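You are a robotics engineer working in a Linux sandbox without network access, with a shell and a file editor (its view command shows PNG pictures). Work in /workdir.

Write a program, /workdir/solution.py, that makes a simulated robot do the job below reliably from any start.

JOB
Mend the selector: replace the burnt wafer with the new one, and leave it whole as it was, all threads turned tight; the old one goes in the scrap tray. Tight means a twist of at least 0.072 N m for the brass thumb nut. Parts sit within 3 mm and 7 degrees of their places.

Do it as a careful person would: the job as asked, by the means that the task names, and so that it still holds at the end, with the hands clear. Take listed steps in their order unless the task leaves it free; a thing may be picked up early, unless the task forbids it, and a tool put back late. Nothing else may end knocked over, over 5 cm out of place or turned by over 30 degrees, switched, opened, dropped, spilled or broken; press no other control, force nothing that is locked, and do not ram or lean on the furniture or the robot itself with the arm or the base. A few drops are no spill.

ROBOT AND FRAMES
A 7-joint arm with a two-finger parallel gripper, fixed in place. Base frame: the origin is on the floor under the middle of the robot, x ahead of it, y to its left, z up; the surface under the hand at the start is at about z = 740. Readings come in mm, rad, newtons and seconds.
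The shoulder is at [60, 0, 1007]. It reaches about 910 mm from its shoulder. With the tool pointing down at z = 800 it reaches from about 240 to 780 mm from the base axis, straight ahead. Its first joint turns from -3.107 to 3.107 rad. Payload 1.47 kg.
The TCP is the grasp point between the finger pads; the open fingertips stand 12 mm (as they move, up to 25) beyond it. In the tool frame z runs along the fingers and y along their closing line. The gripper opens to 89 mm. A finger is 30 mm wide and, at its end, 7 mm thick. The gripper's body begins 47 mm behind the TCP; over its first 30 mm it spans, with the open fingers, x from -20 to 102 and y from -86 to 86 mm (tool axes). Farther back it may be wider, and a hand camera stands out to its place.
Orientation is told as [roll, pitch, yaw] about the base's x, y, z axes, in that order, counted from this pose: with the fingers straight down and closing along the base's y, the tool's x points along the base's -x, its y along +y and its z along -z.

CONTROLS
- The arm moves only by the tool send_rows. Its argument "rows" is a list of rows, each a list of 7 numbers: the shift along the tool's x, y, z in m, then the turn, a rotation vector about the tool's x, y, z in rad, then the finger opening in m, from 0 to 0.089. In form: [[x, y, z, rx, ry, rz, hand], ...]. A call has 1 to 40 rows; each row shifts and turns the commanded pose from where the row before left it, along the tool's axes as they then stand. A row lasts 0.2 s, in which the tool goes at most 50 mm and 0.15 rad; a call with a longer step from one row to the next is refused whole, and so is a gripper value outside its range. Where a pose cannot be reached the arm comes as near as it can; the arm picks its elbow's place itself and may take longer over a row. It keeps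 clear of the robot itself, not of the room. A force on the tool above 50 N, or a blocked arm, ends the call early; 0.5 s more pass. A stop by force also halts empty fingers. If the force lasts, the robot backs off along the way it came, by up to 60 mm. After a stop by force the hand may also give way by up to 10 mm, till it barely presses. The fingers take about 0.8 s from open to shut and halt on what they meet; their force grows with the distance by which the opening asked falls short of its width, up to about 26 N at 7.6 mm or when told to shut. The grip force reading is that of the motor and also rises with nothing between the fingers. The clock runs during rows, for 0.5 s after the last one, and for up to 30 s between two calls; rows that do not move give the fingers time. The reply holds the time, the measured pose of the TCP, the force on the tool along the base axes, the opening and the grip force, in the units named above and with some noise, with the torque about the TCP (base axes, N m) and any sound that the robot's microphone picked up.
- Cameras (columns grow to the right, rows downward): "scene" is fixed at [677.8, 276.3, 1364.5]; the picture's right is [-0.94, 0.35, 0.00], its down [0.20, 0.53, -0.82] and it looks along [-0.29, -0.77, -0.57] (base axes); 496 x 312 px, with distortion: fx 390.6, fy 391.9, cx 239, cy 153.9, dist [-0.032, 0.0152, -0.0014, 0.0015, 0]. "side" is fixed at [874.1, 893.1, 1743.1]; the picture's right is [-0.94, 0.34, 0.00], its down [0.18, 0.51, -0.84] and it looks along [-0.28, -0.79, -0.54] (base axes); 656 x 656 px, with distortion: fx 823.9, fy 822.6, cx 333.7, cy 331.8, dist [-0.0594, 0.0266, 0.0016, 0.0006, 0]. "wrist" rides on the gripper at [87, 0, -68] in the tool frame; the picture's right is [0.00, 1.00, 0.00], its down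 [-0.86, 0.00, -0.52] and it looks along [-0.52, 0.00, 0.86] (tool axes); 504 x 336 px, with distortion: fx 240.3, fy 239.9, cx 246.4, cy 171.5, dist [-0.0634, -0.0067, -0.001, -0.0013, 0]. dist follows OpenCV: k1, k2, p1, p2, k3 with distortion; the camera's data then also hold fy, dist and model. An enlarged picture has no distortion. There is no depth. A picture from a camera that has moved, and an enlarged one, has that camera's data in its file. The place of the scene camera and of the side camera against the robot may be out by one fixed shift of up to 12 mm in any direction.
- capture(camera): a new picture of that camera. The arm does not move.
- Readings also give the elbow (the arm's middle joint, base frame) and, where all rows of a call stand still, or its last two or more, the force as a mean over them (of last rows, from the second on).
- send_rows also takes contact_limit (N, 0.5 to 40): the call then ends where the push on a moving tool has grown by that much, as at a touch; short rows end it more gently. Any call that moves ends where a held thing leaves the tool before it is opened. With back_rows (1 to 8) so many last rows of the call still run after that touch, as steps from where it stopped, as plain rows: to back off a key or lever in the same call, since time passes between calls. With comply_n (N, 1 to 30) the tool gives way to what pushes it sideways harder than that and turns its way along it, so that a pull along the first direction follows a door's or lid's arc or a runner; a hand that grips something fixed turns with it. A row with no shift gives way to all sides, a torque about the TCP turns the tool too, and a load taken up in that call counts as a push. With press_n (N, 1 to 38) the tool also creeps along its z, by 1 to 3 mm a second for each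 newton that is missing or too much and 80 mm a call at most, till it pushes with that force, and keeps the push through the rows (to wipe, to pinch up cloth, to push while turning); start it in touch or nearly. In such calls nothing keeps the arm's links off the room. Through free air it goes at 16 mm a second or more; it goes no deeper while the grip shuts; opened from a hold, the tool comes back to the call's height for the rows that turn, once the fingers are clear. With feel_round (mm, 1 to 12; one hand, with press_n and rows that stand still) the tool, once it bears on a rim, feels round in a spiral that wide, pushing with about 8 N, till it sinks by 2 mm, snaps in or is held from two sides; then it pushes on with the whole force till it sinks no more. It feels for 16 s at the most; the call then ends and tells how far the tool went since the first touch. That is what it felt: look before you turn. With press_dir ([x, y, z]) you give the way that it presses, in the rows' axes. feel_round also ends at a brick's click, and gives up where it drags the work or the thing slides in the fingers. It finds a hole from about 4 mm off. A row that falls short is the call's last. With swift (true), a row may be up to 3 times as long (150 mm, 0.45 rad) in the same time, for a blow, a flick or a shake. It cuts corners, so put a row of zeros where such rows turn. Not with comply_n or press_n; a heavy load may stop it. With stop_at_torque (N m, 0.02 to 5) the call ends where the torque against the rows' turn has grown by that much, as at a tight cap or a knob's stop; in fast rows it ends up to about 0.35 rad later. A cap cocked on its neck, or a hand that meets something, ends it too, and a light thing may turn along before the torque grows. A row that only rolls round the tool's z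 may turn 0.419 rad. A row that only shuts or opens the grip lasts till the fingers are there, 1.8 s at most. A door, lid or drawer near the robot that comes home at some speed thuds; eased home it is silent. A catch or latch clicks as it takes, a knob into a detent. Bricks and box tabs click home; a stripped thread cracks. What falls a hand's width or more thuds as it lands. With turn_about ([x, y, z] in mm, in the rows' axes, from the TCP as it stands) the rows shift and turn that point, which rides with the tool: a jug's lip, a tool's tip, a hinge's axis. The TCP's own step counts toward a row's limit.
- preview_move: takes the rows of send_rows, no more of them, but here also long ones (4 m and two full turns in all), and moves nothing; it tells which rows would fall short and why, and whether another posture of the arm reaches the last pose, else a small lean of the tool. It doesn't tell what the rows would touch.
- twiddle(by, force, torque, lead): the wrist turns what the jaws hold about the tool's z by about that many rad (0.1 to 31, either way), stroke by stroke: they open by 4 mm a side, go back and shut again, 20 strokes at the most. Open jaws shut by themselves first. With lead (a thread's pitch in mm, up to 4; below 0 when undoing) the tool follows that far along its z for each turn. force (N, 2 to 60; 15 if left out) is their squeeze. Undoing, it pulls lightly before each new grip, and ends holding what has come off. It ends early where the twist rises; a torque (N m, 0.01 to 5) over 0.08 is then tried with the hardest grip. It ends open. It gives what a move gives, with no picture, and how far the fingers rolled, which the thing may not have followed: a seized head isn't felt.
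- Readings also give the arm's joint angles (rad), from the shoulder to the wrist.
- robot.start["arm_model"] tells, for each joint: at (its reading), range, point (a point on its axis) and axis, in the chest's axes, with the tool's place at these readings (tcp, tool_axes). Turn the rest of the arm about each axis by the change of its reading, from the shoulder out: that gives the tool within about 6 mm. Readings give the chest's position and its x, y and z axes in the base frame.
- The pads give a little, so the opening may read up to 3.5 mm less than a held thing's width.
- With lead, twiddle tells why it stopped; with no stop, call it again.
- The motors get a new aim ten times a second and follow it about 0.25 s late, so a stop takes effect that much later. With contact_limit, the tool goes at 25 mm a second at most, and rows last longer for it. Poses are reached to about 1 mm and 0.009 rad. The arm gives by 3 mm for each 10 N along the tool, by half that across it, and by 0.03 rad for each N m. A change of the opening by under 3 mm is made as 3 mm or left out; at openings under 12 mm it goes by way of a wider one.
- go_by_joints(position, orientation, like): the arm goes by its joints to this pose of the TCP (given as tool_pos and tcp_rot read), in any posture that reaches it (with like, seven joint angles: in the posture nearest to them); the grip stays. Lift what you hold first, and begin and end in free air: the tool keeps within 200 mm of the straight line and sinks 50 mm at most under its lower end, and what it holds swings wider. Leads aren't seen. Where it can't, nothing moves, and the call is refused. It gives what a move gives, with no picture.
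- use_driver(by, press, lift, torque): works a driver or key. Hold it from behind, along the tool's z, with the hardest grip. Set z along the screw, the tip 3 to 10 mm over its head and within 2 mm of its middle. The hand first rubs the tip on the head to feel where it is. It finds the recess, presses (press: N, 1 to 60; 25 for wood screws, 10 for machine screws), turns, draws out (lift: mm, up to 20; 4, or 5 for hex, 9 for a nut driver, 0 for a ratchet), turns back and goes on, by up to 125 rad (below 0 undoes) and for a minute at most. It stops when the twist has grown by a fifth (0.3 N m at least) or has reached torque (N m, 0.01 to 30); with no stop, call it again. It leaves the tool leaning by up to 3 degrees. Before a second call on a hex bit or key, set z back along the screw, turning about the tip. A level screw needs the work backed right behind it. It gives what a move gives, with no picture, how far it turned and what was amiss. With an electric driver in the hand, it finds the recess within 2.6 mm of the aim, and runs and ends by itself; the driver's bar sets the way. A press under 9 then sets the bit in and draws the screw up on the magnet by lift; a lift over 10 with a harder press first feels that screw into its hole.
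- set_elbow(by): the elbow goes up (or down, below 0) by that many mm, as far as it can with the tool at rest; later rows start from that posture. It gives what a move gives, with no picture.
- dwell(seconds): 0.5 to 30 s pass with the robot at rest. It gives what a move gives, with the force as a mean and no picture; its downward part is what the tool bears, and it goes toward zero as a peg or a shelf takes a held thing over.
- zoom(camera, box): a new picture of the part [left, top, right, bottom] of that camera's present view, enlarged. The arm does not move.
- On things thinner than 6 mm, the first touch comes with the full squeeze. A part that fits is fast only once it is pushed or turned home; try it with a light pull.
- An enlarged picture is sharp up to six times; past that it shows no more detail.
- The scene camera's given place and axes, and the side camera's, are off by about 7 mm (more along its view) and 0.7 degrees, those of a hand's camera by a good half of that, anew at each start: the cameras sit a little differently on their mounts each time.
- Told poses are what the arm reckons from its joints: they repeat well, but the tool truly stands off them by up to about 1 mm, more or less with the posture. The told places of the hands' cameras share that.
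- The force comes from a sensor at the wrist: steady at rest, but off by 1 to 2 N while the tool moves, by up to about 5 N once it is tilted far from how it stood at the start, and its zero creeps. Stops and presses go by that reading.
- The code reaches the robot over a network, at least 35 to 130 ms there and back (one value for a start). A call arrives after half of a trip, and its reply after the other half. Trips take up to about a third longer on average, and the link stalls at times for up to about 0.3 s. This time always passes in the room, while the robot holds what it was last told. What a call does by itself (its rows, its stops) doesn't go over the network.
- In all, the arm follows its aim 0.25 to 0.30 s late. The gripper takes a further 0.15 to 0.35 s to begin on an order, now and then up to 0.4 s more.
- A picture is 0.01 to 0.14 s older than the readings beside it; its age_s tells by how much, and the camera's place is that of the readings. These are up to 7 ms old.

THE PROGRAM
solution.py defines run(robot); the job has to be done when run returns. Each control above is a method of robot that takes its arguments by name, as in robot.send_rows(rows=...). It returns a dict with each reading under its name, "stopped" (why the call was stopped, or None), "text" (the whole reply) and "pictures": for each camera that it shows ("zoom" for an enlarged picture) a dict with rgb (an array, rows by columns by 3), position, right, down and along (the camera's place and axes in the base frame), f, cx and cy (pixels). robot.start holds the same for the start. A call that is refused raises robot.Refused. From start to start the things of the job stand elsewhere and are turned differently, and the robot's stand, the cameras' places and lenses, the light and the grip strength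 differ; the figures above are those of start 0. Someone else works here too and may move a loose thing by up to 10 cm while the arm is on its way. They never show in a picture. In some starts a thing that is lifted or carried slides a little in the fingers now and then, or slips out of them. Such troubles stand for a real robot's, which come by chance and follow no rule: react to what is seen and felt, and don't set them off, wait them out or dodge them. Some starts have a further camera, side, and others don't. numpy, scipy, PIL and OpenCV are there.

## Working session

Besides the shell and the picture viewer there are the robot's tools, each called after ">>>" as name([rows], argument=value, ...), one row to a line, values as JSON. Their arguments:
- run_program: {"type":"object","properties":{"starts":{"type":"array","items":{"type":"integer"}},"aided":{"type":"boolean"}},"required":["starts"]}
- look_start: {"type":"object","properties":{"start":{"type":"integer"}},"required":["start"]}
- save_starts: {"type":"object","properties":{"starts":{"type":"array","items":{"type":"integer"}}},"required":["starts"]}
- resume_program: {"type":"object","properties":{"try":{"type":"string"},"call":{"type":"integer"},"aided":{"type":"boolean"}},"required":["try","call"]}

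Start 0 reads:
clock: 0.0
tool_pos: [121.8, -364.7, 1029.8]
tcp_rot: [0.0, 0.0, 0.0]
ft_force: [0.0, 0.0, 0.0]
moment: [0.0, 0.0, 0.0]
opening: 88.9
grip_force: 0.2
joint angles: [-1.403, -0.368, 0.0, 2.227, 0.0, 1.283, 1.738]
elbow: [51.0, 56.0, 1299.1]
chest position: [0.1, -0.0, 1007.1]
chest axes: [[1.0, -0.0002, 0.0], [0.0002, 1.0, 0.0], [0.0, 0.0, 1.0]]
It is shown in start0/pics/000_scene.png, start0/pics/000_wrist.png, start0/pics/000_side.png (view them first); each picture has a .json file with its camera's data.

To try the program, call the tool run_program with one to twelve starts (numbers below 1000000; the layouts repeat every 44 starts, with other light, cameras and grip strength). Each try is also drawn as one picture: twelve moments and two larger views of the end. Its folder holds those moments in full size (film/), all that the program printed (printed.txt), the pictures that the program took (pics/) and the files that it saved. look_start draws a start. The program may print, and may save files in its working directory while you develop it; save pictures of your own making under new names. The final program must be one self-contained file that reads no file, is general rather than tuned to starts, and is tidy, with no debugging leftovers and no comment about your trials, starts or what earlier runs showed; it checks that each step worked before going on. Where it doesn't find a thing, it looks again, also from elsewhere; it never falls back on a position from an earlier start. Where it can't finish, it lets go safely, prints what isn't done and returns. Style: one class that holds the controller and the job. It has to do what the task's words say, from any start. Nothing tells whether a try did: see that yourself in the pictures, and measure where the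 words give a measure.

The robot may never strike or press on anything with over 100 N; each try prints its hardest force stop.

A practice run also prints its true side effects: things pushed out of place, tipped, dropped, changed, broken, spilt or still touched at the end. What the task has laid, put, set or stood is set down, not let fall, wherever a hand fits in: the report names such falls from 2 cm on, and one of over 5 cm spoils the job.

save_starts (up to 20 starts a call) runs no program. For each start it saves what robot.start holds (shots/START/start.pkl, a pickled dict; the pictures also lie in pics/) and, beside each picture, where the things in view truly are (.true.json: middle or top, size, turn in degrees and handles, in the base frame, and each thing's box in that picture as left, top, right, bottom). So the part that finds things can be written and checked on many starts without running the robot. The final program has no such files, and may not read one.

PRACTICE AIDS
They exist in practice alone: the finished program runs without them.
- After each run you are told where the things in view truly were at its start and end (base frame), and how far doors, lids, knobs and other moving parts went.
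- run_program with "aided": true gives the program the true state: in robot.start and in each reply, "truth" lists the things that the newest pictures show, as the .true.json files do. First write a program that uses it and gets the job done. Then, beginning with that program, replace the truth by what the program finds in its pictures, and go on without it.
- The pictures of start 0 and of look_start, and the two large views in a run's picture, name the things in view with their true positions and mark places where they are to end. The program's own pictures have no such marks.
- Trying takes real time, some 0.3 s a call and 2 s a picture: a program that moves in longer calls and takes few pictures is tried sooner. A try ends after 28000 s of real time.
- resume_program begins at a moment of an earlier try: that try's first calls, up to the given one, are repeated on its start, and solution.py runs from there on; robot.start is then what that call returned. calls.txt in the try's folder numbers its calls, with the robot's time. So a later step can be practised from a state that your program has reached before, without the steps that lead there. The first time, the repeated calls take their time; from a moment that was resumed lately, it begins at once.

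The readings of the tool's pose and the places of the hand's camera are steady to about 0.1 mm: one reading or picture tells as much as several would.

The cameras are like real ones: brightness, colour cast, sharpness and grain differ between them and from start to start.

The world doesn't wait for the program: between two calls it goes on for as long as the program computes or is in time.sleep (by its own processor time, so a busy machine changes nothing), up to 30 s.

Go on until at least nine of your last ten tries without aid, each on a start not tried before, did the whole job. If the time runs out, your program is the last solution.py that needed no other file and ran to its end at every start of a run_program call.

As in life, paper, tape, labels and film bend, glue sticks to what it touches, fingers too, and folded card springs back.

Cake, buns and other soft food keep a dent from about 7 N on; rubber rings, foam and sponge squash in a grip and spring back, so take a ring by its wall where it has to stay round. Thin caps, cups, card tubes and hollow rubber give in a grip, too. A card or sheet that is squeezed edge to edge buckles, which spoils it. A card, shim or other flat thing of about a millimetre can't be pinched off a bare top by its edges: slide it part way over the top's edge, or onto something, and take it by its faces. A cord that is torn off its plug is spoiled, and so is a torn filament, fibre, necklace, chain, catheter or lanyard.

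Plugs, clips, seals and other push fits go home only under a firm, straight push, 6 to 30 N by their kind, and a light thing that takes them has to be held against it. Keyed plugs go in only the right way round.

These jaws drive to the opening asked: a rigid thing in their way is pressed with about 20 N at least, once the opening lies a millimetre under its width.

```bash
cd /workdir; ls -laR . | head -50; for f in start0/pics/*.json; do echo $f; cat $f; echo; done; nproc; python3 -V
```

```text
.:
total 16
drwxr-xr-x  4 agent agent 4096 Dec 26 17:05 .
drwxr-xr-x 22 root  root  4096 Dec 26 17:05 ..
drwxr-xr-x  2 agent agent 4096 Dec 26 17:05 pics
drwxr-xr-x  3 agent agent 4096 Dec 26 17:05 start0

./pics:
total 8
drwxr-xr-x 2 agent agent 4096 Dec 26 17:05 .
drwxr-xr-x 4 agent agent 4096 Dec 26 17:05 ..

./start0:
total 12
drwxr-xr-x 3 agent agent 4096 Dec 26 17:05 .
drwxr-xr-x 4 agent agent 4096 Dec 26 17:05 ..
drwxr-xr-x 2 agent agent 4096 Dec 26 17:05 pics

./start0/pics:
total 1016
drwxr-xr-x 2 agent agent   4096 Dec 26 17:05 .
drwxr-xr-x 3 agent agent   4096 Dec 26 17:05 ..
-rw-r--r-- 1 agent agent    274 Jan  1  1970 000_scene.json
-rw-r--r-- 1 agent agent 240632 Jan  1  1970 000_scene.png
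-rw-r--r-- 1 agent agent    272 Jan  1  1970 000_side.json
-rw-r--r-- 1 agent agent 510263 Jan  1  1970 000_side.png
-rw-r--r-- 1 agent agent    271 Jan  1  1970 000_wrist.json
-rw-r--r-- 1 agent agent 263639 Jan  1  1970 000_wrist.png
start0/pics/000_scene.json
{"position": [677.8, 276.3, 1364.5], "right": [-0.9351, 0.3543, 0.0], "down": [0.2018, 0.5327, -0.8219], "along": [-0.2912, -0.7686, -0.5696], "f": 390.6, "cx": 239.0, "cy": 153.9, "fy": 391.9, "dist": [-0.032, 0.0152, -0.0014, 0.0015, 0], "model": "radial", "age_s": 0.047}
start0/pics/000_side.json
{"position": [874.1, 893.1, 1743.1], "right": [-0.942, 0.3356, 0.0], "down": [0.1805, 0.5067, -0.843], "along": [-0.2829, -0.7941, -0.5379], "f": 823.9, "cx": 333.7, "cy": 331.8, "fy": 822.6, "dist": [-0.0594, 0.0266, 0.0016, 0.0006, 0], "model": "radial", "age_s": 0.053}
start0/pics/000_wrist.json
{"position": [35.8, -365.2, 1098.6], "right": [-0.0005, 1.0, 0.0002], "down": [0.8554, 0.0003, 0.518], "along": [0.518, 0.0005, -0.8554], "f": 240.3, "cx": 246.4, "cy": 171.5, "fy": 239.9, "dist": [-0.0634, -0.0067, -0.001, -0.0013, 0], "model": "radial", "age_s": 0.045}
2
Python 3.13.15
```

View /workdir/start0/pics/000_scene.png

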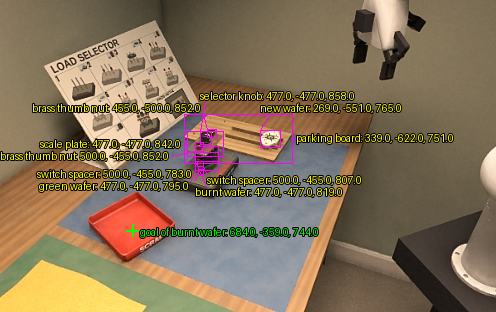

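View /workdir/start0/pics/000_wrist.png

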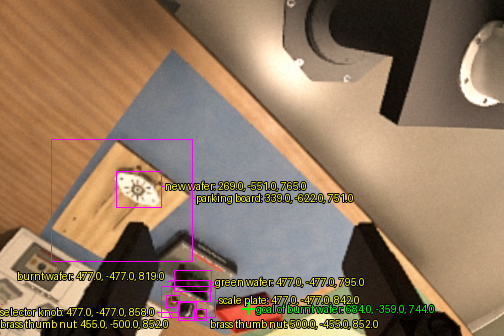

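View /workdir/start0/pics/000_side.png

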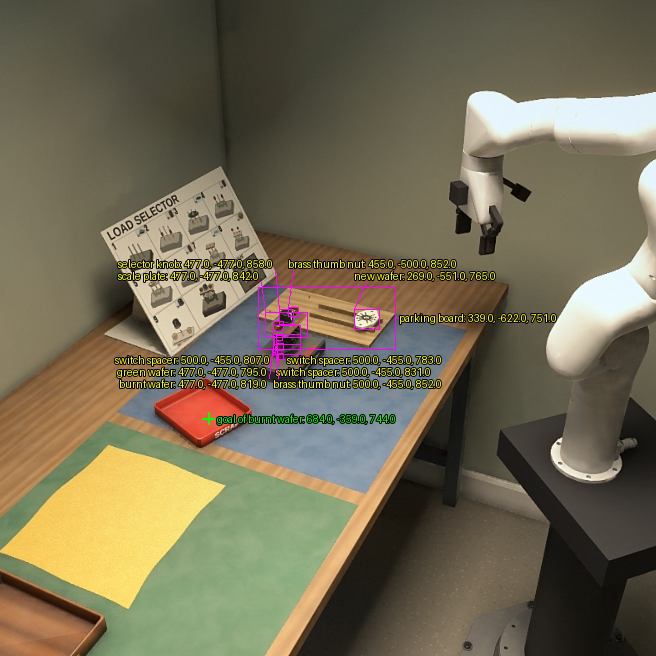

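>>> save_starts(starts=[0,1,2,3,4,5,6,7,8,9,10,11,12,13,14,15,16,17,18,19])

```text
shots/0: start.pkl, pics/000_scene.true.json, pics/000_wrist.true.json, pics/000_side.true.json
shots/1: start.pkl, pics/000_scene.true.json, pics/000_wrist.true.json, pics/000_side.true.json
shots/2: start.pkl, pics/000_scene.true.json, pics/000_wrist.true.json, pics/000_side.true.json
shots/3: start.pkl, pics/000_scene.true.json, pics/000_wrist.true.json, pics/000_side.true.json
shots/4: start.pkl, pics/000_scene.true.json, pics/000_wrist.true.json, pics/000_side.true.json
shots/5: start.pkl, pics/000_scene.true.json, pics/000_wrist.true.json, pics/000_side.true.json
shots/6: start.pkl, pics/000_scene.true.json, pics/000_wrist.true.json, pics/000_side.true.json
shots/7: start.pkl, pics/000_scene.true.json, pics/000_wrist.true.json, pics/000_side.true.json
shots/8: start.pkl, pics/000_scene.true.json, pics/000_wrist.true.json, pics/000_side.true.json
shots/9: start.pkl, pics/000_scene.true.json, pics/000_wrist.true.json, pics/000_side.true.json
shots/10: start.pkl, pics/000_scene.true.json, pics/000_wrist.true.json, pics/000_side.true.json
shots/11: start.pkl, pics/000_scene.true.json, pics/000_wrist.true.json, pics/000_side.true.json
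shots/12: start.pkl, pics/000_scene.true.json, pics/000_wrist.true.json, pics/000_side.true.json
shots/13: start.pkl, pics/000_scene.true.json, pics/000_wrist.true.json, pics/000_side.true.json
shots/14: start.pkl, pics/000_scene.true.json, pics/000_wrist.true.json, pics/000_side.true.json
shots/15: start.pkl, pics/000_scene.true.json, pics/000_wrist.true.json, pics/000_side.true.json
shots/16: start.pkl, pics/000_scene.true.json, pics/000_wrist.true.json, pics/000_side.true.json
shots/17: start.pkl, pics/000_scene.true.json, pics/000_wrist.true.json, pics/000_side.true.json
shots/18: start.pkl, pics/000_scene.true.json, pics/000_wrist.true.json, pics/000_side.true.json
shots/19: start.pkl, pics/000_scene.true.json, pics/000_wrist.true.json, pics/000_side.true.json
```

```bash
cd /workdir; ls -R shots/0; cat shots/0/pics/000_scene.true.json; echo; python3 -c "
import pickle
d=pickle.load(open('shots/0/start.pkl','rb'))
for k,v in d.items():
    if k=='pictures':
        for c,p in v.items(): print(c,{a:(b if a!='rgb' else b.shape) for a,b in p.items()})
    else: print(k,v)
"
```

```text
shots/0:
pics
start.pkl

shots/0/pics:
000_scene.json
000_scene.png
000_scene.true.json
000_side.json
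000_side.png
000_side.true.json
000_wrist.json
000_wrist.png
000_wrist.true.json
{"time_s": 0.0, "things": [{"name": "switch spacer", "centre": [500.0, -455.0, 783.0], "size": [12.0, 12.0, 18.0], "yaw": -135.0, "tilt": 0, "foot_top_z": [774.0, 792.0], "box": [198, 169, 203, 175]}, {"name": "switch spacer", "centre": [500.0, -455.0, 807.0], "size": [12.0, 12.0, 18.0], "yaw": -135.0, "tilt": 0, "foot_top_z": [798.0, 816.0], "box": [197, 161, 203, 166]}, {"name": "switch spacer", "centre": [500.0, -455.0, 831.0], "size": [12.0, 12.0, 18.0], "yaw": -135.0, "tilt": 0, "foot_top_z": [822.0, 840.0]}, {"name": "green wafer", "centre": [477.0, -477.0, 795.0], "size": [80.0, 50.0, 6.0], "yaw": -135.0, "tilt": 0, "foot_top_z": [792.0, 798.0], "box": [195, 152, 218, 170]}, {"name": "new wafer", "centre": [269.0, -551.0, 765.0], "size": [80.0, 50.0, 6.0], "yaw": -136.0, "tilt": 0, "foot_top_z": [762.0, 768.0], "box": [260, 130, 280, 147]}, {"name": "scale plate", "centre": [477.0, -477.0, 842.0], "size": [92.0, 52.0, 5.0], "yaw": -135.0, "tilt": 0, "foot_top_z": [840.0, 845.0], "box": [187, 131, 223, 156]}, {"name": "brass thumb nut", "centre": [500.0, -455.0, 852.0], "size": [18.0, 18.0, 14.0], "yaw": -135.0, "tilt": 0, "foot_top_z": [845.0, 859.0], "box": [195, 142, 203, 151]}, {"name": "brass thumb nut", "centre": [455.0, -500.0, 852.0], "size": [18.0, 18.0, 14.0], "yaw": -135.0, "tilt": 0, "foot_top_z": [845.0, 859.0], "box": [207, 129, 216, 137]}, {"name": "selector knob", "centre": [477.0, -477.0, 858.0], "size": [27.0, 27.0, 20.0], "yaw": -135.0, "tilt": 0, "foot_top_z": [848.0, 868.0], "box": [200, 131, 211, 144]}, {"name": "burnt wafer", "centre": [477.0, -477.0, 819.0], "size": [80.0, 50.0, 6.0], "yaw": -135.0, "tilt": 0, "foot_top_z": [816.0, 822.0], "box": [195, 146, 218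, 161]}, {"name": "scrap", "top": [684.0, -359.0, 744.0], "size": [124.0, 144.0], "yaw": -155.0}, {"name": "parking board", "centre": [339.0, -622.0, 751.0], "size": [150.0, 280.0, 22.0], "yaw": -136.0, "tilt": 0, "foot_top_z": [740.0, 762.0], "box": [184, 114, 292, 163]}]}
stopped None
text clock: 0.0
tool_pos: [121.8, -364.7, 1029.8]
tcp_rot: [0.0, 0.0, 0.0]
ft_force: [0.0, 0.0, 0.0]
moment: [0.0, 0.0, 0.0]
opening: 88.9
grip_force: 0.2
joint angles: [-1.403, -0.368, 0.0, 2.227, 0.0, 1.283, 1.738]
elbow: [51.0, 56.0, 1299.1]
chest position: [0.1, -0.0, 1007.1]
chest axes: [[1.0, -0.0002, 0.0], [0.0002, 1.0, 0.0], [0.0, 0.0, 1.0]]
clock 0.0
tool_pos [121.8, -364.7, 1029.8]
tcp_rot [0.0, 0.0, 0.0]
ft_force [0.0, 0.0, 0.0]
moment [0.0, 0.0, 0.0]
opening 88.9
grip_force 0.2
joint angles [-1.403, -0.368, 0.0, 2.227, 0.0, 1.283, 1.738]
elbow [51.0, 56.0, 1299.1]
chest position [0.1, -0.0, 1007.1]
chest axes [[1.0, -0.0002, 0.0], [0.0002, 1.0, 0.0], [0.0, 0.0, 1.0]]
scene {'position': array([ 677.8,  276.3, 1364.5]), 'right': array([-0.9351,  0.3543,  0.    ]), 'down': array([ 0.2018,  0.5327, -0.8219]), 'along': array([-0.2912, -0.7686, -0.5696]), 'f': 390.6, 'cx': 239.0, 'cy': 153.9, 'fy': 391.9, 'dist': array([-0.032 ,  0.0152, -0.0014,  0.0015,  0.    ]), 'model': 'radial', 'age_s': 0.047, 'rgb': (312, 496, 3)}
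wrist {'position': array([  35.8, -365.2, 1098.6]), 'right': array([-5.e-04,  1.e+00,  2.e-04]), 'down': array([8.554e-01, 3.000e-04, 5.180e-01]), 'along': array([ 5.180e-01,  5.000e-04, -8.554e-01]), 'f': 240.3, 'cx': 246.4, 'cy': 171.5, 'fy': 239.9, 'dist': array([-0.0634, -0.0067, -0.001 , -0.0013,  0.    ]), 'model': 'radial', 'age_s': 0.045, 'rgb': (336, 504, 3)}
side {'position': array([ 874.1,  893.1, 1743.1]), 'right': array([-0.942 ,  0.3356,  0.    ]), 'down': array([ 0.1805,  0.5067, -0.843 ]), 'along': array([-0.2829, -0.7941, -0.5379]), 'f': 823.9, 'cx': 333.7, 'cy': 331.8, 'fy': 822.6, 'dist': array([-0.0594,  0.0266,  0.0016,  0.0006,  0.    ]), 'model': 'radial', 'age_s': 0.053, 'rgb': (656, 656, 3)}
arm_model {'at': [-1.40324, -0.36896, 0.0007, 2.22704, 0.00035, 1.28317, 1.73852], 'range': [[-3.05433, 3.05433], [-2.02458, 2.05949], [-3.05433, 3.05433], [-0.05236, 3.15905], [-3.05433, 3.05433], [-1.65806, 3.10669], [-3.05433, 3.05433]], 'point': [[60.0, 0.0, 0.0], [60.0, 0.0, 0.0], [42.4, 104.2, 273.3], [50.6, 55.9, 292.2], [109.2, -289.5, 269.5], [109.2, -289.5, 269.5], [121.9, -364.5, 172.5]], 'axis': [[0.0, 0.0, 1.0], [0.986, 0.1668, 0.0], [-0.0602, 0.3557, 0.9327], [0.9859, 0.1673, -0.0002], [0.1604, -0.9455, -0.2833], [0.9859, 0.1672, 0.0002], [0.0002, -0.0003, -1.0]], 'slides': [False, False, False, False, False, False, False], 'tcp': [122.0, -364.5, 22.7], 'tool_axes': [[-1.0, -0.0002, -0.0002], [-0.0002, 1.0, -0.0003], [0.0002, -0.0003, -1.0]]}
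```

>>> save_starts(starts=[20,21,22,23,24,25,26,27,28,29,30,31,32,33,34,35,36,37,38,39])

```text
shots/20: start.pkl, pics/000_scene.true.json, pics/000_wrist.true.json, pics/000_side.true.json
shots/21: start.pkl, pics/000_scene.true.json, pics/000_wrist.true.json, pics/000_side.true.json
shots/22: start.pkl, pics/000_scene.true.json, pics/000_wrist.true.json, pics/000_side.true.json
shots/23: start.pkl, pics/000_scene.true.json, pics/000_wrist.true.json, pics/000_side.true.json
shots/24: start.pkl, pics/000_scene.true.json, pics/000_wrist.true.json, pics/000_side.true.json
shots/25: start.pkl, pics/000_scene.true.json, pics/000_wrist.true.json, pics/000_side.true.json
shots/26: start.pkl, pics/000_scene.true.json, pics/000_wrist.true.json, pics/000_side.true.json
shots/27: start.pkl, pics/000_scene.true.json, pics/000_wrist.true.json, pics/000_side.true.json
shots/28: start.pkl, pics/000_scene.true.json, pics/000_wrist.true.json, pics/000_side.true.json
shots/29: start.pkl, pics/000_scene.true.json, pics/000_wrist.true.json, pics/000_side.true.json
shots/30: start.pkl, pics/000_scene.true.json, pics/000_wrist.true.json, pics/000_side.true.json
shots/31: start.pkl, pics/000_scene.true.json, pics/000_wrist.true.json, pics/000_side.true.json
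shots/32: start.pkl, pics/000_scene.true.json, pics/000_wrist.true.json, pics/000_side.true.json
shots/33: start.pkl, pics/000_scene.true.json, pics/000_wrist.true.json, pics/000_side.true.json
shots/34: start.pkl, pics/000_scene.true.json, pics/000_wrist.true.json, pics/000_side.true.json
shots/35: start.pkl, pics/000_scene.true.json, pics/000_wrist.true.json, pics/000_side.true.json
shots/36: start.pkl, pics/000_scene.true.json, pics/000_wrist.true.json, pics/000_side.true.json
shots/37: start.pkl, pics/000_scene.true.json, pics/000_wrist.true.json, pics/000_side.true.json
shots/38: start.pkl, pics/000_scene.true.json, pics/000_wrist.true.json, pics/000_side.true.json
shots/39: start.pkl, pics/000_scene.true.json, pics/000_wrist.true.json, pics/000_side.true.json
```

>>> save_starts(starts=[40,41,42,43,44,45,46,47])

```text
shots/40: start.pkl, pics/000_scene.true.json, pics/000_wrist.true.json, pics/000_side.true.json
shots/41: start.pkl, pics/000_scene.true.json, pics/000_wrist.true.json, pics/000_side.true.json
shots/42: start.pkl, pics/000_scene.true.json, pics/000_wrist.true.json, pics/000_side.true.json
shots/43: start.pkl, pics/000_scene.true.json, pics/000_wrist.true.json, pics/000_side.true.json
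shots/44: start.pkl, pics/000_scene.true.json, pics/000_wrist.true.json, pics/000_side.true.json
shots/45: start.pkl, pics/000_scene.true.json, pics/000_wrist.true.json, pics/000_side.true.json
shots/46: start.pkl, pics/000_scene.true.json, pics/000_wrist.true.json, pics/000_side.true.json
shots/47: start.pkl, pics/000_scene.true.json, pics/000_wrist.true.json, pics/000_side.true.json
```

```bash
cd /workdir; cat > summ.py <<'E'
import json,pickle,glob,numpy as np,sys
for s in range(48):
    try: d=pickle.load(open(f'shots/{s}/start.pkl','rb'))
    except: continue
    th={}
    for f in glob.glob(f'shots/{s}/pics/*.true.json'):
        for t in json.load(open(f))['things']:
            th[(t['name'],tuple(t.get('centre',t.get('top'))))]=t
    print(s,list(d['pictures']),d['tool_pos'],d['tcp_rot'],d['chest position'], d['joint angles'])
    o=''
    for k,t in sorted(th.items()):
        if 'spacer' in k[0] or 'nut' in k[0]: continue
        o+=f"   {k[0]} {[int(v) for v in k[1]]} y{t['yaw']:.0f}"
    print(o, ' spacers',sum('spacer' in k[0] for k in th))
E
python3 summ.py
```

```text
0 ['scene', 'wrist', 'side'] [121.8, -364.7, 1029.8] [0.0, 0.0, 0.0] [0.1, -0.0, 1007.1] [-1.403, -0.368, 0.0, 2.227, 0.0, 1.283, 1.738]
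   burnt wafer [477, -477, 819] y-135   green wafer [477, -477, 795] y-135   new wafer [269, -551, 765] y-136   parking board [339, -622, 751] y-136   scale plate [477, -477, 842] y-135   scrap [684, -359, 744] y-155   selector knob [477, -477, 858] y-135  spacers 3
1 ['scene', 'wrist', 'side'] [383.0, -82.5, 1115.2] [0.0, 0.0, -0.002] [0.1, 0.0, 1007.0] [-0.62, -0.496, 0.265, 2.063, 0.126, 1.559, 2.756]
   burnt wafer [513, -442, 819] y-135   green wafer [513, -442, 795] y-135   new wafer [323, -542, 765] y-140   scale plate [513, -442, 842] y-135   scrap [690, -341, 744] y-158   selector knob [513, -442, 858] y-135  spacers 3
2 ['scene', 'wrist', 'side'] [386.3, -131.3, 1057.8] [0.002, -0.002, 0.0] [-0.0, -0.2, 1006.9] [-1.62, -0.798, 0.845, 2.159, 0.567, 1.58, 2.194]
   burnt wafer [442, -583, 819] y-135   green wafer [442, -583, 795] y-135   new wafer [262, -695, 765] y-131   scale plate [442, -583, 842] y-135   scrap [649, -501, 744] y-173   selector knob [442, -583, 858] y-135  spacers 2
3 ['scene', 'wrist', 'side'] [355.7, -198.5, 1108.6] [0.0, 0.0, -0.002] [0.2, 0.1, 1007.0] [-0.607, -0.401, 0.012, 2.028, 0.005, 1.515, 2.546]
   burnt wafer [477, -477, 819] y-135   green wafer [477, -477, 795] y-135   new wafer [230, -551, 765] y-147   scale plate [477, -477, 842] y-135   scrap [625, -352, 744] y-99   selector knob [477, -477, 858] y-135  spacers 3
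4 ['scene', 'wrist', 'side'] [407.5, -79.4, 1064.3] [-0.002, 0.0, 0.0] [0.1, -0.0, 1006.9] [-1.618, -0.904, 0.89, 2.112, 0.66, 1.676, 2.258]
   burnt wafer [406, -548, 819] y-135   green wafer [406, -548, 795] y-135   new wafer [199, -601, 765] y-151   scale plate [406, -548, 842] y-135   scrap [585, -386, 744] y-124   selector knob [406, -548, 858] y-135  spacers 3
5 ['scene', 'wrist', 'side'] [429.5, -295.1, 1016.0] [0.0, 0.0, 0.002] [-0.1, -0.0, 1006.9] [-0.663, -0.016, -0.01, 1.918, 0.0, 1.239, 2.464]
   burnt wafer [477, -548, 819] y-135   green wafer [477, -548, 795] y-135   new wafer [291, -642, 765] y-141   scale plate [477, -548, 842] y-135   scrap [668, -435, 744] y-164   scrap tray [668, -435, 752] y-164   selector base [477, -548, 800] y-135   selector knob [477, -548, 858] y-135  spacers 3
6 ['scene', 'wrist', 'side'] [384.8, -159.4, 1078.6] [0.0, 0.0, 0.0] [-0.0, -0.2, 1006.9] [-0.621, -0.4, 0.133, 2.108, 0.051, 1.428, 2.634]
   burnt wafer [407, -477, 819] y-135   green wafer [407, -477, 795] y-135   new wafer [166, -592, 765] y-124   scale plate [407, -477, 842] y-135   scrap [509, -276, 744] y-155   scrap tray [509, -276, 752] y-155   selector knob [407, -477, 858] y-135  spacers 2
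7 ['scene', 'wrist', 'side'] [250.0, -455.5, 1065.4] [0.0, 0.0, 0.0] [0.1, -0.0, 1007.0] [-1.161, 0.049, -0.014, 1.7, 0.002, 1.391, 1.965]
   burnt wafer [406, -477, 819] y-135   green wafer [406, -477, 795] y-135   new wafer [170, -544, 765] y-136   parking board [239, -617, 751] y-136   scale plate [406, -477, 842] y-135   scrap [596, -348, 744] y-154   selector base [406, -477, 800] y-135   selector knob [406, -477, 858] y-135  spacers 3
8 ['scene', 'wrist', 'side'] [8.5, -502.8, 1036.9] [0.0, 0.0, 0.0] [0.2, 0.1, 1006.9] [-1.653, 0.089, -0.021, 1.733, 0.003, 1.319, 1.468]
   burnt wafer [477, -548, 819] y-135   green wafer [477, -548, 795] y-135   new wafer [233, -599, 765] y-134   parking board [306, -668, 751] y-134   scale plate [477, -548, 842] y-135   scrap [578, -402, 744] y-148   selector knob [477, -548, 858] y-135  spacers 2
9 ['scene', 'wrist', 'side'] [187.3, -407.9, 1081.5] [0.0, 0.0, 0.0] [0.0, -0.1, 1007.2] [-1.239, -0.173, -0.026, 1.899, -0.005, 1.415, 1.876]
   burnt wafer [513, -442, 819] y-135   green wafer [513, -442, 795] y-135   new wafer [262, -515, 765] y-140   parking board [326, -591, 751] y-140   scale plate [513, -442, 842] y-135   scrap [603, -268, 744] y-145   selector knob [513, -442, 858] y-135  spacers 3
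10 ['scene', 'wrist', 'side'] [427.9, -247.3, 1054.6] [0.0, 0.0, 0.002] [-0.1, -0.2, 1007.2] [-0.632, -0.122, 0.038, 1.925, 0.005, 1.34, 2.545]
   burnt wafer [477, -407, 819] y-135   green wafer [477, -407, 795] y-135   new wafer [279, -475, 765] y-153   scale plate [477, -407, 842] y-135   scrap [589, -242, 744] y-149   scrap tray [589, -242, 752] y-149   selector base [477, -407, 800] y-135   selector knob [477, -407, 858] y-135  spacers 5
11 ['scene', 'wrist', 'side'] [-15.7, -376.5, 1105.9] [0.0, 0.0, -0.002] [0.1, -0.1, 1007.0] [-1.765, -0.311, -0.005, 1.958, -0.002, 1.492, 1.375]
   burnt wafer [371, -513, 819] y-135   green wafer [371, -513, 795] y-135   new wafer [212, -618, 765] y-141   scale plate [371, -513, 842] y-135   scrap [469, -367, 744] y-123   selector knob [371, -513, 858] y-135  spacers 6
12 ['scene', 'wrist', 'side'] [155.7, -361.9, 1116.3] [0.0, 0.0, 0.0] [0.0, 0.1, 1006.8] [-1.281, -0.337, -0.024, 1.951, -0.009, 1.527, 1.838]
   burnt wafer [406, -477, 819] y-135   green wafer [406, -477, 795] y-135   new wafer [230, -548, 765] y-141   scale plate [406, -477, 842] y-135   scrap [501, -288, 744] y-151   selector knob [406, -477, 858] y-135  spacers 2
13 ['scene', 'wrist', 'side'] [258.4, -270.6, 1091.6] [0.0, 0.0, 0.0] [-0.0, 0.1, 1007.1] [-0.922, -0.478, -0.012, 2.136, -0.005, 1.484, 2.21]
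   burnt wafer [548, -477, 819] y-135   green wafer [548, -477, 795] y-135   new wafer [316, -554, 765] y-126   scale plate [548, -477, 842] y-135   scrap [647, -272, 744] y-153   selector knob [548, -477, 858] y-135  spacers 3
14 ['scene', 'wrist', 'side'] [380.6, -112.5, 1120.5] [0.0, 0.0, 0.0] [0.1, 0.1, 1006.9] [-1.625, -0.801, 0.771, 1.991, 0.534, 1.758, 2.222]
   burnt wafer [406, -548, 819] y-135   green wafer [406, -548, 795] y-135   new wafer [135, -644, 765] y-124   scale plate [406, -548, 842] y-135   scrap [583, -393, 744] y-141   selector knob [406, -548, 858] y-135  spacers 5
15 ['scene', 'wrist', 'side'] [457.4, -275.0, 1014.9] [0.002, 0.0, 0.0] [0.1, 0.1, 1006.9] [-0.557, 0.019, -0.049, 1.88, 0.002, 1.243, 2.534]
   burnt wafer [406, -477, 819] y-135   green wafer [406, -477, 795] y-135   new wafer [146, -535, 765] y-134   scale plate [406, -477, 842] y-135   scrap [507, -295, 744] y-132   scrap tray [507, -295, 752] y-132   selector base [406, -477, 800] y-135   selector knob [406, -477, 858] y-135  spacers 6
16 ['scene', 'wrist', 'side'] [447.9, -291.3, 1032.8] [0.0, -0.002, 0.0] [0.1, 0.1, 1006.9] [-0.599, 0.019, -0.047, 1.831, 0.002, 1.292, 2.496]
   burnt wafer [513, -513, 819] y-135   green wafer [513, -513, 795] y-135   new wafer [264, -586, 765] y-131   scale plate [513, -513, 842] y-135   scrap [687, -401, 744] y-115   scrap tray [687, -401, 752] y-115   selector base [513, -513, 800] y-135   selector knob [513, -513, 858] y-135  spacers 4
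17 ['scene', 'wrist', 'side'] [182.2, -420.5, 1093.3] [0.0, 0.0, -0.002] [0.0, -0.2, 1007.0] [-1.295, -0.134, 0.005, 1.826, 0.002, 1.45, 1.854]
   burnt wafer [513, -371, 819] y-135   green wafer [513, -371, 795] y-135   new wafer [318, -503, 765] y-129   parking board [396, -565, 751] y-129   scale plate [513, -371, 842] y-135   scrap [698, -264, 744] y-170   selector knob [513, -371, 858] y-135  spacers 3
18 ['scene', 'wrist', 'side'] [-11.2, -423.9, 1115.0] [0.0, -0.002, -0.002] [0.1, -0.1, 1006.8] [-1.71, -0.152, -0.024, 1.782, -0.002, 1.511, 1.407]
   burnt wafer [442, -513, 819] y-135   green wafer [442, -513, 795] y-135   new wafer [240, -610, 765] y-139   scale plate [442, -513, 842] y-135   scrap [645, -469, 744] y-150   selector knob [442, -513, 858] y-135  spacers 3
19 ['scene', 'wrist', 'side'] [112.7, -362.6, 1028.0] [0.0, 0.0, 0.0] [0.2, -0.1, 1007.1] [-1.429, -0.38, 0.002, 2.241, 0.002, 1.281, 1.714]
   burnt wafer [477, -336, 819] y-135   green wafer [477, -336, 795] y-135   new wafer [259, -361, 765] y-139   parking board [325, -437, 751] y-139   scale plate [477, -336, 842] y-135   scrap [592, -170, 744] y-166   selector knob [477, -336, 858] y-135  spacers 3
20 ['scene', 'wrist', 'side'] [434.2, -85.1, 1112.6] [0.002, 0.0, 0.0] [-0.1, -0.0, 1006.9] [-0.579, -0.323, 0.288, 1.936, 0.091, 1.517, 2.831]
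   burnt wafer [548, -477, 819] y-135   green wafer [548, -477, 795] y-135   new wafer [346, -604, 765] y-121   scale plate [548, -477, 842] y-135   scrap [663, -274, 744] y-147   selector knob [548, -477, 858] y-135  spacers 2
21 ['scene', 'wrist', 'side'] [82.5, -374.6, 1087.0] [0.0, 0.0, 0.0] [0.0, -0.0, 1006.9] [-1.508, -0.347, -0.002, 2.046, -0.002, 1.443, 1.632]
   burnt wafer [477, -407, 819] y-135   green wafer [477, -407, 795] y-135   new wafer [228, -482, 765] y-120   parking board [314, -533, 751] y-120   scale plate [477, -407, 842] y-135   scrap [549, -215, 744] y-165   selector knob [477, -407, 858] y-135  spacers 2
22 ['scene', 'wrist', 'side'] [469.6, -225.0, 1014.2] [-0.002, 0.0, 0.0] [0.0, 0.1, 1007.0] [-0.487, -0.035, -0.016, 1.944, -0.002, 1.23, 2.641]
   burnt wafer [477, -407, 819] y-135   green wafer [477, -407, 795] y-135   new wafer [282, -546, 765] y-118   scale plate [477, -407, 842] y-135   scrap [644, -271, 744] y-137   scrap tray [644, -271, 752] y-137   selector base [477, -407, 800] y-135   selector knob [477, -407, 858] y-135  spacers 3
23 ['scene', 'wrist', 'side'] [533.5, -19.8, 1040.8] [0.0, 0.0, 0.0] [-0.0, -0.1, 1006.8] [-1.89, -0.901, 1.262, 1.782, 0.85, 1.674, 2.464]
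   burnt wafer [513, -513, 819] y-135   green wafer [513, -513, 795] y-135   new wafer [342, -588, 765] y-139   scale plate [513, -513, 842] y-135   scrap [618, -354, 744] y-112   selector knob [513, -513, 858] y-135  spacers 4
24 ['scene', 'wrist', 'side'] [174.2, -318.5, 1070.5] [0.0, 0.0, 0.0] [-0.0, 0.2, 1006.9] [-1.208, -0.476, -0.014, 2.196, -0.007, 1.422, 1.922]
   burnt wafer [442, -513, 819] y-135   green wafer [442, -513, 795] y-135   new wafer [226, -591, 765] y-158   scale plate [442, -513, 842] y-135   scrap [587, -333, 744] y-164   selector knob [442, -513, 858] y-135  spacers 2
25 ['scene', 'wrist', 'side'] [168.0, -411.2, 1099.2] [0.0, 0.0, -0.002] [0.0, -0.1, 1007.0] [-1.323, -0.176, 0.007, 1.852, 0.002, 1.466, 1.827]
   burnt wafer [442, -583, 819] y-135   green wafer [442, -583, 795] y-135   new wafer [242, -734, 765] y-134   scale plate [442, -583, 842] y-135   scrap [591, -502, 744] y-135   selector knob [442, -583, 858] y-135  spacers 3
26 ['scene', 'wrist', 'side'] [391.6, -88.0, 1044.1] [0.0, 0.0, 0.0] [0.0, -0.0, 1007.0] [-1.545, -0.892, 0.859, 2.211, 0.632, 1.602, 2.25]
   burnt wafer [406, -477, 819] y-135   green wafer [406, -477, 795] y-135   new wafer [149, -598, 765] y-123   scale plate [406, -477, 842] y-135   scrap [565, -332, 744] y-125   scrap tray [565, -332, 752] y-125   selector knob [406, -477, 858] y-135  spacers 3
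27 ['scene', 'wrist', 'side'] [355.5, -338.7, 1074.7] [0.0, 0.0, -0.003] [0.1, 0.0, 1007.1] [-0.843, -0.101, -0.01, 1.845, 0.0, 1.398, 2.292]
   burnt wafer [548, -477, 819] y-135   green wafer [548, -477, 795] y-135   new wafer [364, -586, 765] y-149   scale plate [548, -477, 842] y-135   scrap [745, -332, 744] y-170   selector base [548, -477, 800] y-135   selector knob [548, -477, 858] y-135  spacers 3
28 ['scene', 'wrist', 'side'] [183.1, -347.0, 1103.0] [0.0, 0.0, 0.0] [-0.0, 0.1, 1006.9] [-1.192, -0.365, -0.03, 2.014, -0.01, 1.492, 1.923]
   burnt wafer [548, -407, 819] y-135   green wafer [548, -407, 795] y-135   new wafer [305, -547, 765] y-120   scale plate [548, -407, 842] y-135   scrap [736, -296, 744] y-153   selector knob [548, -407, 858] y-135  spacers 2
29 ['scene', 'wrist', 'side'] [120.4, -392.5, 1110.8] [0.0, 0.0, 0.0] [0.0, 0.1, 1007.0] [-1.408, -0.265, -0.009, 1.904, -0.002, 1.503, 1.726]
   burnt wafer [442, -442, 819] y-135   green wafer [442, -442, 795] y-135   new wafer [236, -570, 765] y-129   scale plate [442, -442, 842] y-135   scrap [592, -263, 744] y-149   selector knob [442, -442, 858] y-135  spacers 2
30 ['scene', 'wrist', 'side'] [27.9, -355.6, 1060.3] [0.0, 0.0, 0.0] [-0.2, 0.0, 1007.0] [-1.667, -0.414, 0.005, 2.176, 0.002, 1.379, 1.478]
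   burnt wafer [406, -407, 819] y-135   green wafer [406, -407, 795] y-135   new wafer [206, -518, 765] y-146   scale plate [406, -407, 842] y-135   scrap [592, -274, 744] y-145   selector knob [406, -407, 858] y-135  spacers 2
31 ['scene', 'wrist', 'side'] [441.8, -159.1, 1035.2] [0.0, 0.0, 0.0] [0.0, -0.0, 1007.0] [-0.798, -0.237, 0.361, 2.077, 0.087, 1.288, 2.672]
   burnt wafer [513, -442, 819] y-135   green wafer [513, -442, 795] y-135   new wafer [325, -501, 765] y-143   scale plate [513, -442, 842] y-135   scrap [642, -247, 744] y-117   scrap tray [642, -247, 752] y-117   selector base [513, -442, 800] y-135   selector knob [513, -442, 858] y-135  spacers 2
32 ['scene', 'wrist', 'side'] [237.1, -354.4, 1092.0] [0.002, 0.0, 0.002] [-0.0, 0.0, 1006.9] [-1.091, -0.274, -0.014, 1.965, -0.003, 1.45, 2.035]
   burnt wafer [407, -548, 819] y-135   green wafer [407, -548, 795] y-135   new wafer [165, -617, 765] y-140   scale plate [407, -548, 842] y-135   scrap [533, -402, 744] y-141   selector base [407, -548, 800] y-135   selector knob [407, -548, 858] y-135  spacers 5
33 ['scene', 'wrist', 'side'] [326.8, -411.5, 1119.7] [0.0, 0.0, -0.002] [-0.0, 0.1, 1007.1] [-0.976, 0.061, -0.021, 1.531, 0.002, 1.55, 2.145]
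   burnt wafer [477, -548, 819] y-135   green wafer [477, -548, 795] y-135   new wafer [278, -644, 765] y-148   scale plate [477, -548, 842] y-135   scrap [689, -425, 744] y-118   selector base [477, -548, 800] y-135   selector knob [477, -548, 858] y-135  spacers 2
34 ['scene', 'wrist', 'side'] [379.3, 96.3, 1123.3] [0.0, 0.0, 0.0] [-0.0, 0.0, 1007.1] [1.239, -0.637, -0.623, 2.019, -0.356, 1.658, -2.459]
   burnt wafer [575, 0, 819] y-90   green wafer [575, 0, 795] y-90   new wafer [501, -270, 765] y-76   scale plate [575, 0, 842] y-90   scrap [662, 219, 744] y-71   selector base [575, 0, 800] y-90   selector knob [575, 0, 858] y-90  spacers 4
35 ['scene', 'wrist', 'side'] [406.3, -346.8, 1040.5] [0.0, 0.0, 0.0] [0.1, -0.0, 1006.7] [-0.733, 0.035, -0.054, 1.789, 0.002, 1.316, 2.354]
   burnt wafer [513, -513, 819] y-135   green wafer [513, -513, 795] y-135   new wafer [341, -589, 765] y-146   parking board [398, -672, 751] y-146   scale plate [513, -513, 842] y-135   scrap [607, -335, 744] y-147   scrap tray [607, -335, 752] y-147   selector base [513, -513, 800] y-135   selector knob [513, -513, 858] y-135  spacers 3
36 ['scene', 'wrist', 'side'] [445.6, 28.6, 1041.9] [0.0, 0.0, 0.0] [-0.1, 0.0, 1007.0] [1.436, -0.754, -0.99, 2.1, -0.609, 1.527, -2.512]
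   burnt wafer [583, -442, 819] y-135   green wafer [583, -442, 795] y-135   new wafer [381, -555, 765] y-129   scale plate [583, -442, 842] y-135   scrap [622, -247, 744] y-142   scrap tray [622, -247, 752] y-142   selector knob [583, -442, 858] y-135  spacers 2
37 ['scene', 'wrist', 'side'] [101.0, -482.3, 1014.1] [0.0, 0.0, 0.0] [-0.0, 0.1, 1007.0] [-1.48, 0.021, -0.005, 1.88, 0.0, 1.239, 1.656]
   burnt wafer [442, -513, 819] y-135   green wafer [442, -513, 795] y-135   new wafer [263, -571, 765] y-139   parking board [328, -647, 751] y-139   scale plate [442, -513, 842] y-135   scrap [567, -323, 744] y-171   selector base [442, -513, 800] y-135   selector knob [442, -513, 858] y-135  spacers 3
38 ['scene', 'wrist', 'side'] [39.3, -437.2, 1083.6] [0.0, 0.0, 0.0] [0.1, -0.0, 1006.8] [-1.607, -0.14, -0.01, 1.859, -0.002, 1.421, 1.525]
   burnt wafer [477, -548, 819] y-135   green wafer [477, -548, 795] y-135   new wafer [311, -640, 765] y-157   scale plate [477, -548, 842] y-135   scrap [679, -450, 744] y-136   selector knob [477, -548, 858] y-135  spacers 4
39 ['scene', 'wrist', 'side'] [441.8, -77.7, 1024.3] [0.0, 0.0, 0.0] [-0.1, -0.0, 1007.1] [1.26, -0.86, -1.04, 2.124, -0.714, 1.555, -2.705]
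   burnt wafer [442, -371, 819] y-135   green wafer [442, -371, 795] y-135   new wafer [216, -487, 765] y-127   scale plate [442, -371, 842] y-135   scrap [647, -271, 744] y-114   scrap tray [647, -271, 752] y-114   selector base [442, -371, 800] y-135   selector knob [442, -371, 858] y-135  spacers 5
40 ['scene', 'wrist', 'side'] [404.7, -31.1, 1040.1] [0.0, 0.0, 0.003] [0.1, -0.2, 1007.1] [-1.41, -0.915, 0.881, 2.211, 0.658, 1.609, 2.395]
   burnt wafer [442, -583, 819] y-135   green wafer [442, -583, 795] y-135   new wafer [210, -716, 765] y-111   scale plate [442, -583, 842] y-135   scrap [647, -528, 744] y-128   selector knob [442, -583, 858] y-135  spacers 5
41 ['scene', 'wrist', 'side'] [302.9, -369.6, 1092.5] [0.0, 0.0, 0.0] [0.1, -0.1, 1007.0] [-0.993, -0.12, 0.003, 1.813, 0.0, 1.447, 2.152]
   burnt wafer [336, -477, 819] y-135   green wafer [336, -477, 795] y-135   new wafer [109, -611, 765] y-120   scale plate [336, -477, 842] y-135   scrap [503, -389, 744] y-144   scrap tray [503, -389, 752] y-144   selector base [336, -477, 800] y-135   selector knob [336, -477, 858] y-135  spacers 2
42 ['scene', 'wrist', 'side'] [389.3, -40.9, 1119.9] [0.0, 0.003, -0.002] [-0.0, 0.1, 1007.0] [1.168, -0.831, -0.756, 2.007, -0.543, 1.777, -2.658]
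   burnt wafer [583, -442, 819] y-135   green wafer [583, -442, 795] y-135   new wafer [370, -556, 765] y-128   scale plate [583, -442, 842] y-135   scrap [722, -244, 744] y-106   selector knob [583, -442, 858] y-135  spacers 3
43 ['scene', 'wrist', 'side'] [198.9, -476.9, 1098.2] [0.0, 0.0, 0.002] [-0.0, -0.1, 1007.2] [-1.286, 0.07, -0.002, 1.581, 0.0, 1.489, 1.852]
   burnt wafer [406, -477, 819] y-135   green wafer [406, -477, 795] y-135   new wafer [240, -586, 765] y-142   parking board [302, -665, 751] y-142   scale plate [406, -477, 842] y-135   scrap [540, -300, 744] y-127   selector base [406, -477, 800] y-135   selector knob [406, -477, 858] y-135  spacers 3
44 ['scene', 'wrist', 'side'] [114.2, -509.7, 1065.5] [0.0, 0.0, 0.0] [0.1, 0.1, 1007.0] [-1.454, 0.117, -0.01, 1.618, 0.002, 1.407, 1.677]
   burnt wafer [477, -477, 819] y-135   green wafer [477, -477, 795] y-135   new wafer [269, -551, 765] y-136   parking board [339, -622, 751] y-136   scale plate [477, -477, 842] y-135   scrap [684, -359, 744] y-155   selector knob [477, -477, 858] y-135  spacers 3
45 ['scene', 'wrist', 'side'] [63.4, -455.0, 1013.6] [0.002, 0.0, 0.0] [-0.1, -0.0, 1007.0] [-1.564, -0.073, 0.0, 1.988, 0.0, 1.23, 1.578]
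   burnt wafer [513, -442, 819] y-135   green wafer [513, -442, 795] y-135   new wafer [323, -542, 765] y-140   parking board [387, -618, 751] y-140   scale plate [513, -442, 842] y-135   scrap [690, -341, 744] y-158   selector knob [513, -442, 858] y-135  spacers 2
46 ['scene', 'wrist', 'side'] [437.7, -151.1, 1082.0] [0.0, 0.0, 0.0] [0.1, 0.1, 1007.0] [-0.735, -0.257, 0.305, 1.965, 0.077, 1.422, 2.691]
   burnt wafer [442, -583, 819] y-135   green wafer [442, -583, 795] y-135   new wafer [262, -695, 765] y-131   scale plate [442, -583, 842] y-135   scrap [649, -501, 744] y-173   selector knob [442, -583, 858] y-135  spacers 2
47 ['scene', 'wrist', 'side'] [438.0, -149.2, 1020.8] [0.0, -0.002, -0.002] [0.0, 0.1, 1007.0] [-0.796, -0.262, 0.377, 2.138, 0.101, 1.248, 2.679]
   burnt wafer [477, -477, 819] y-135   green wafer [477, -477, 795] y-135   new wafer [230, -551, 765] y-147   scale plate [477, -477, 842] y-135   scrap [625, -352, 744] y-99   scrap tray [625, -352, 752] y-99   selector base [477, -477, 800] y-135   selector knob [477, -477, 858] y-135  spacers 6
```

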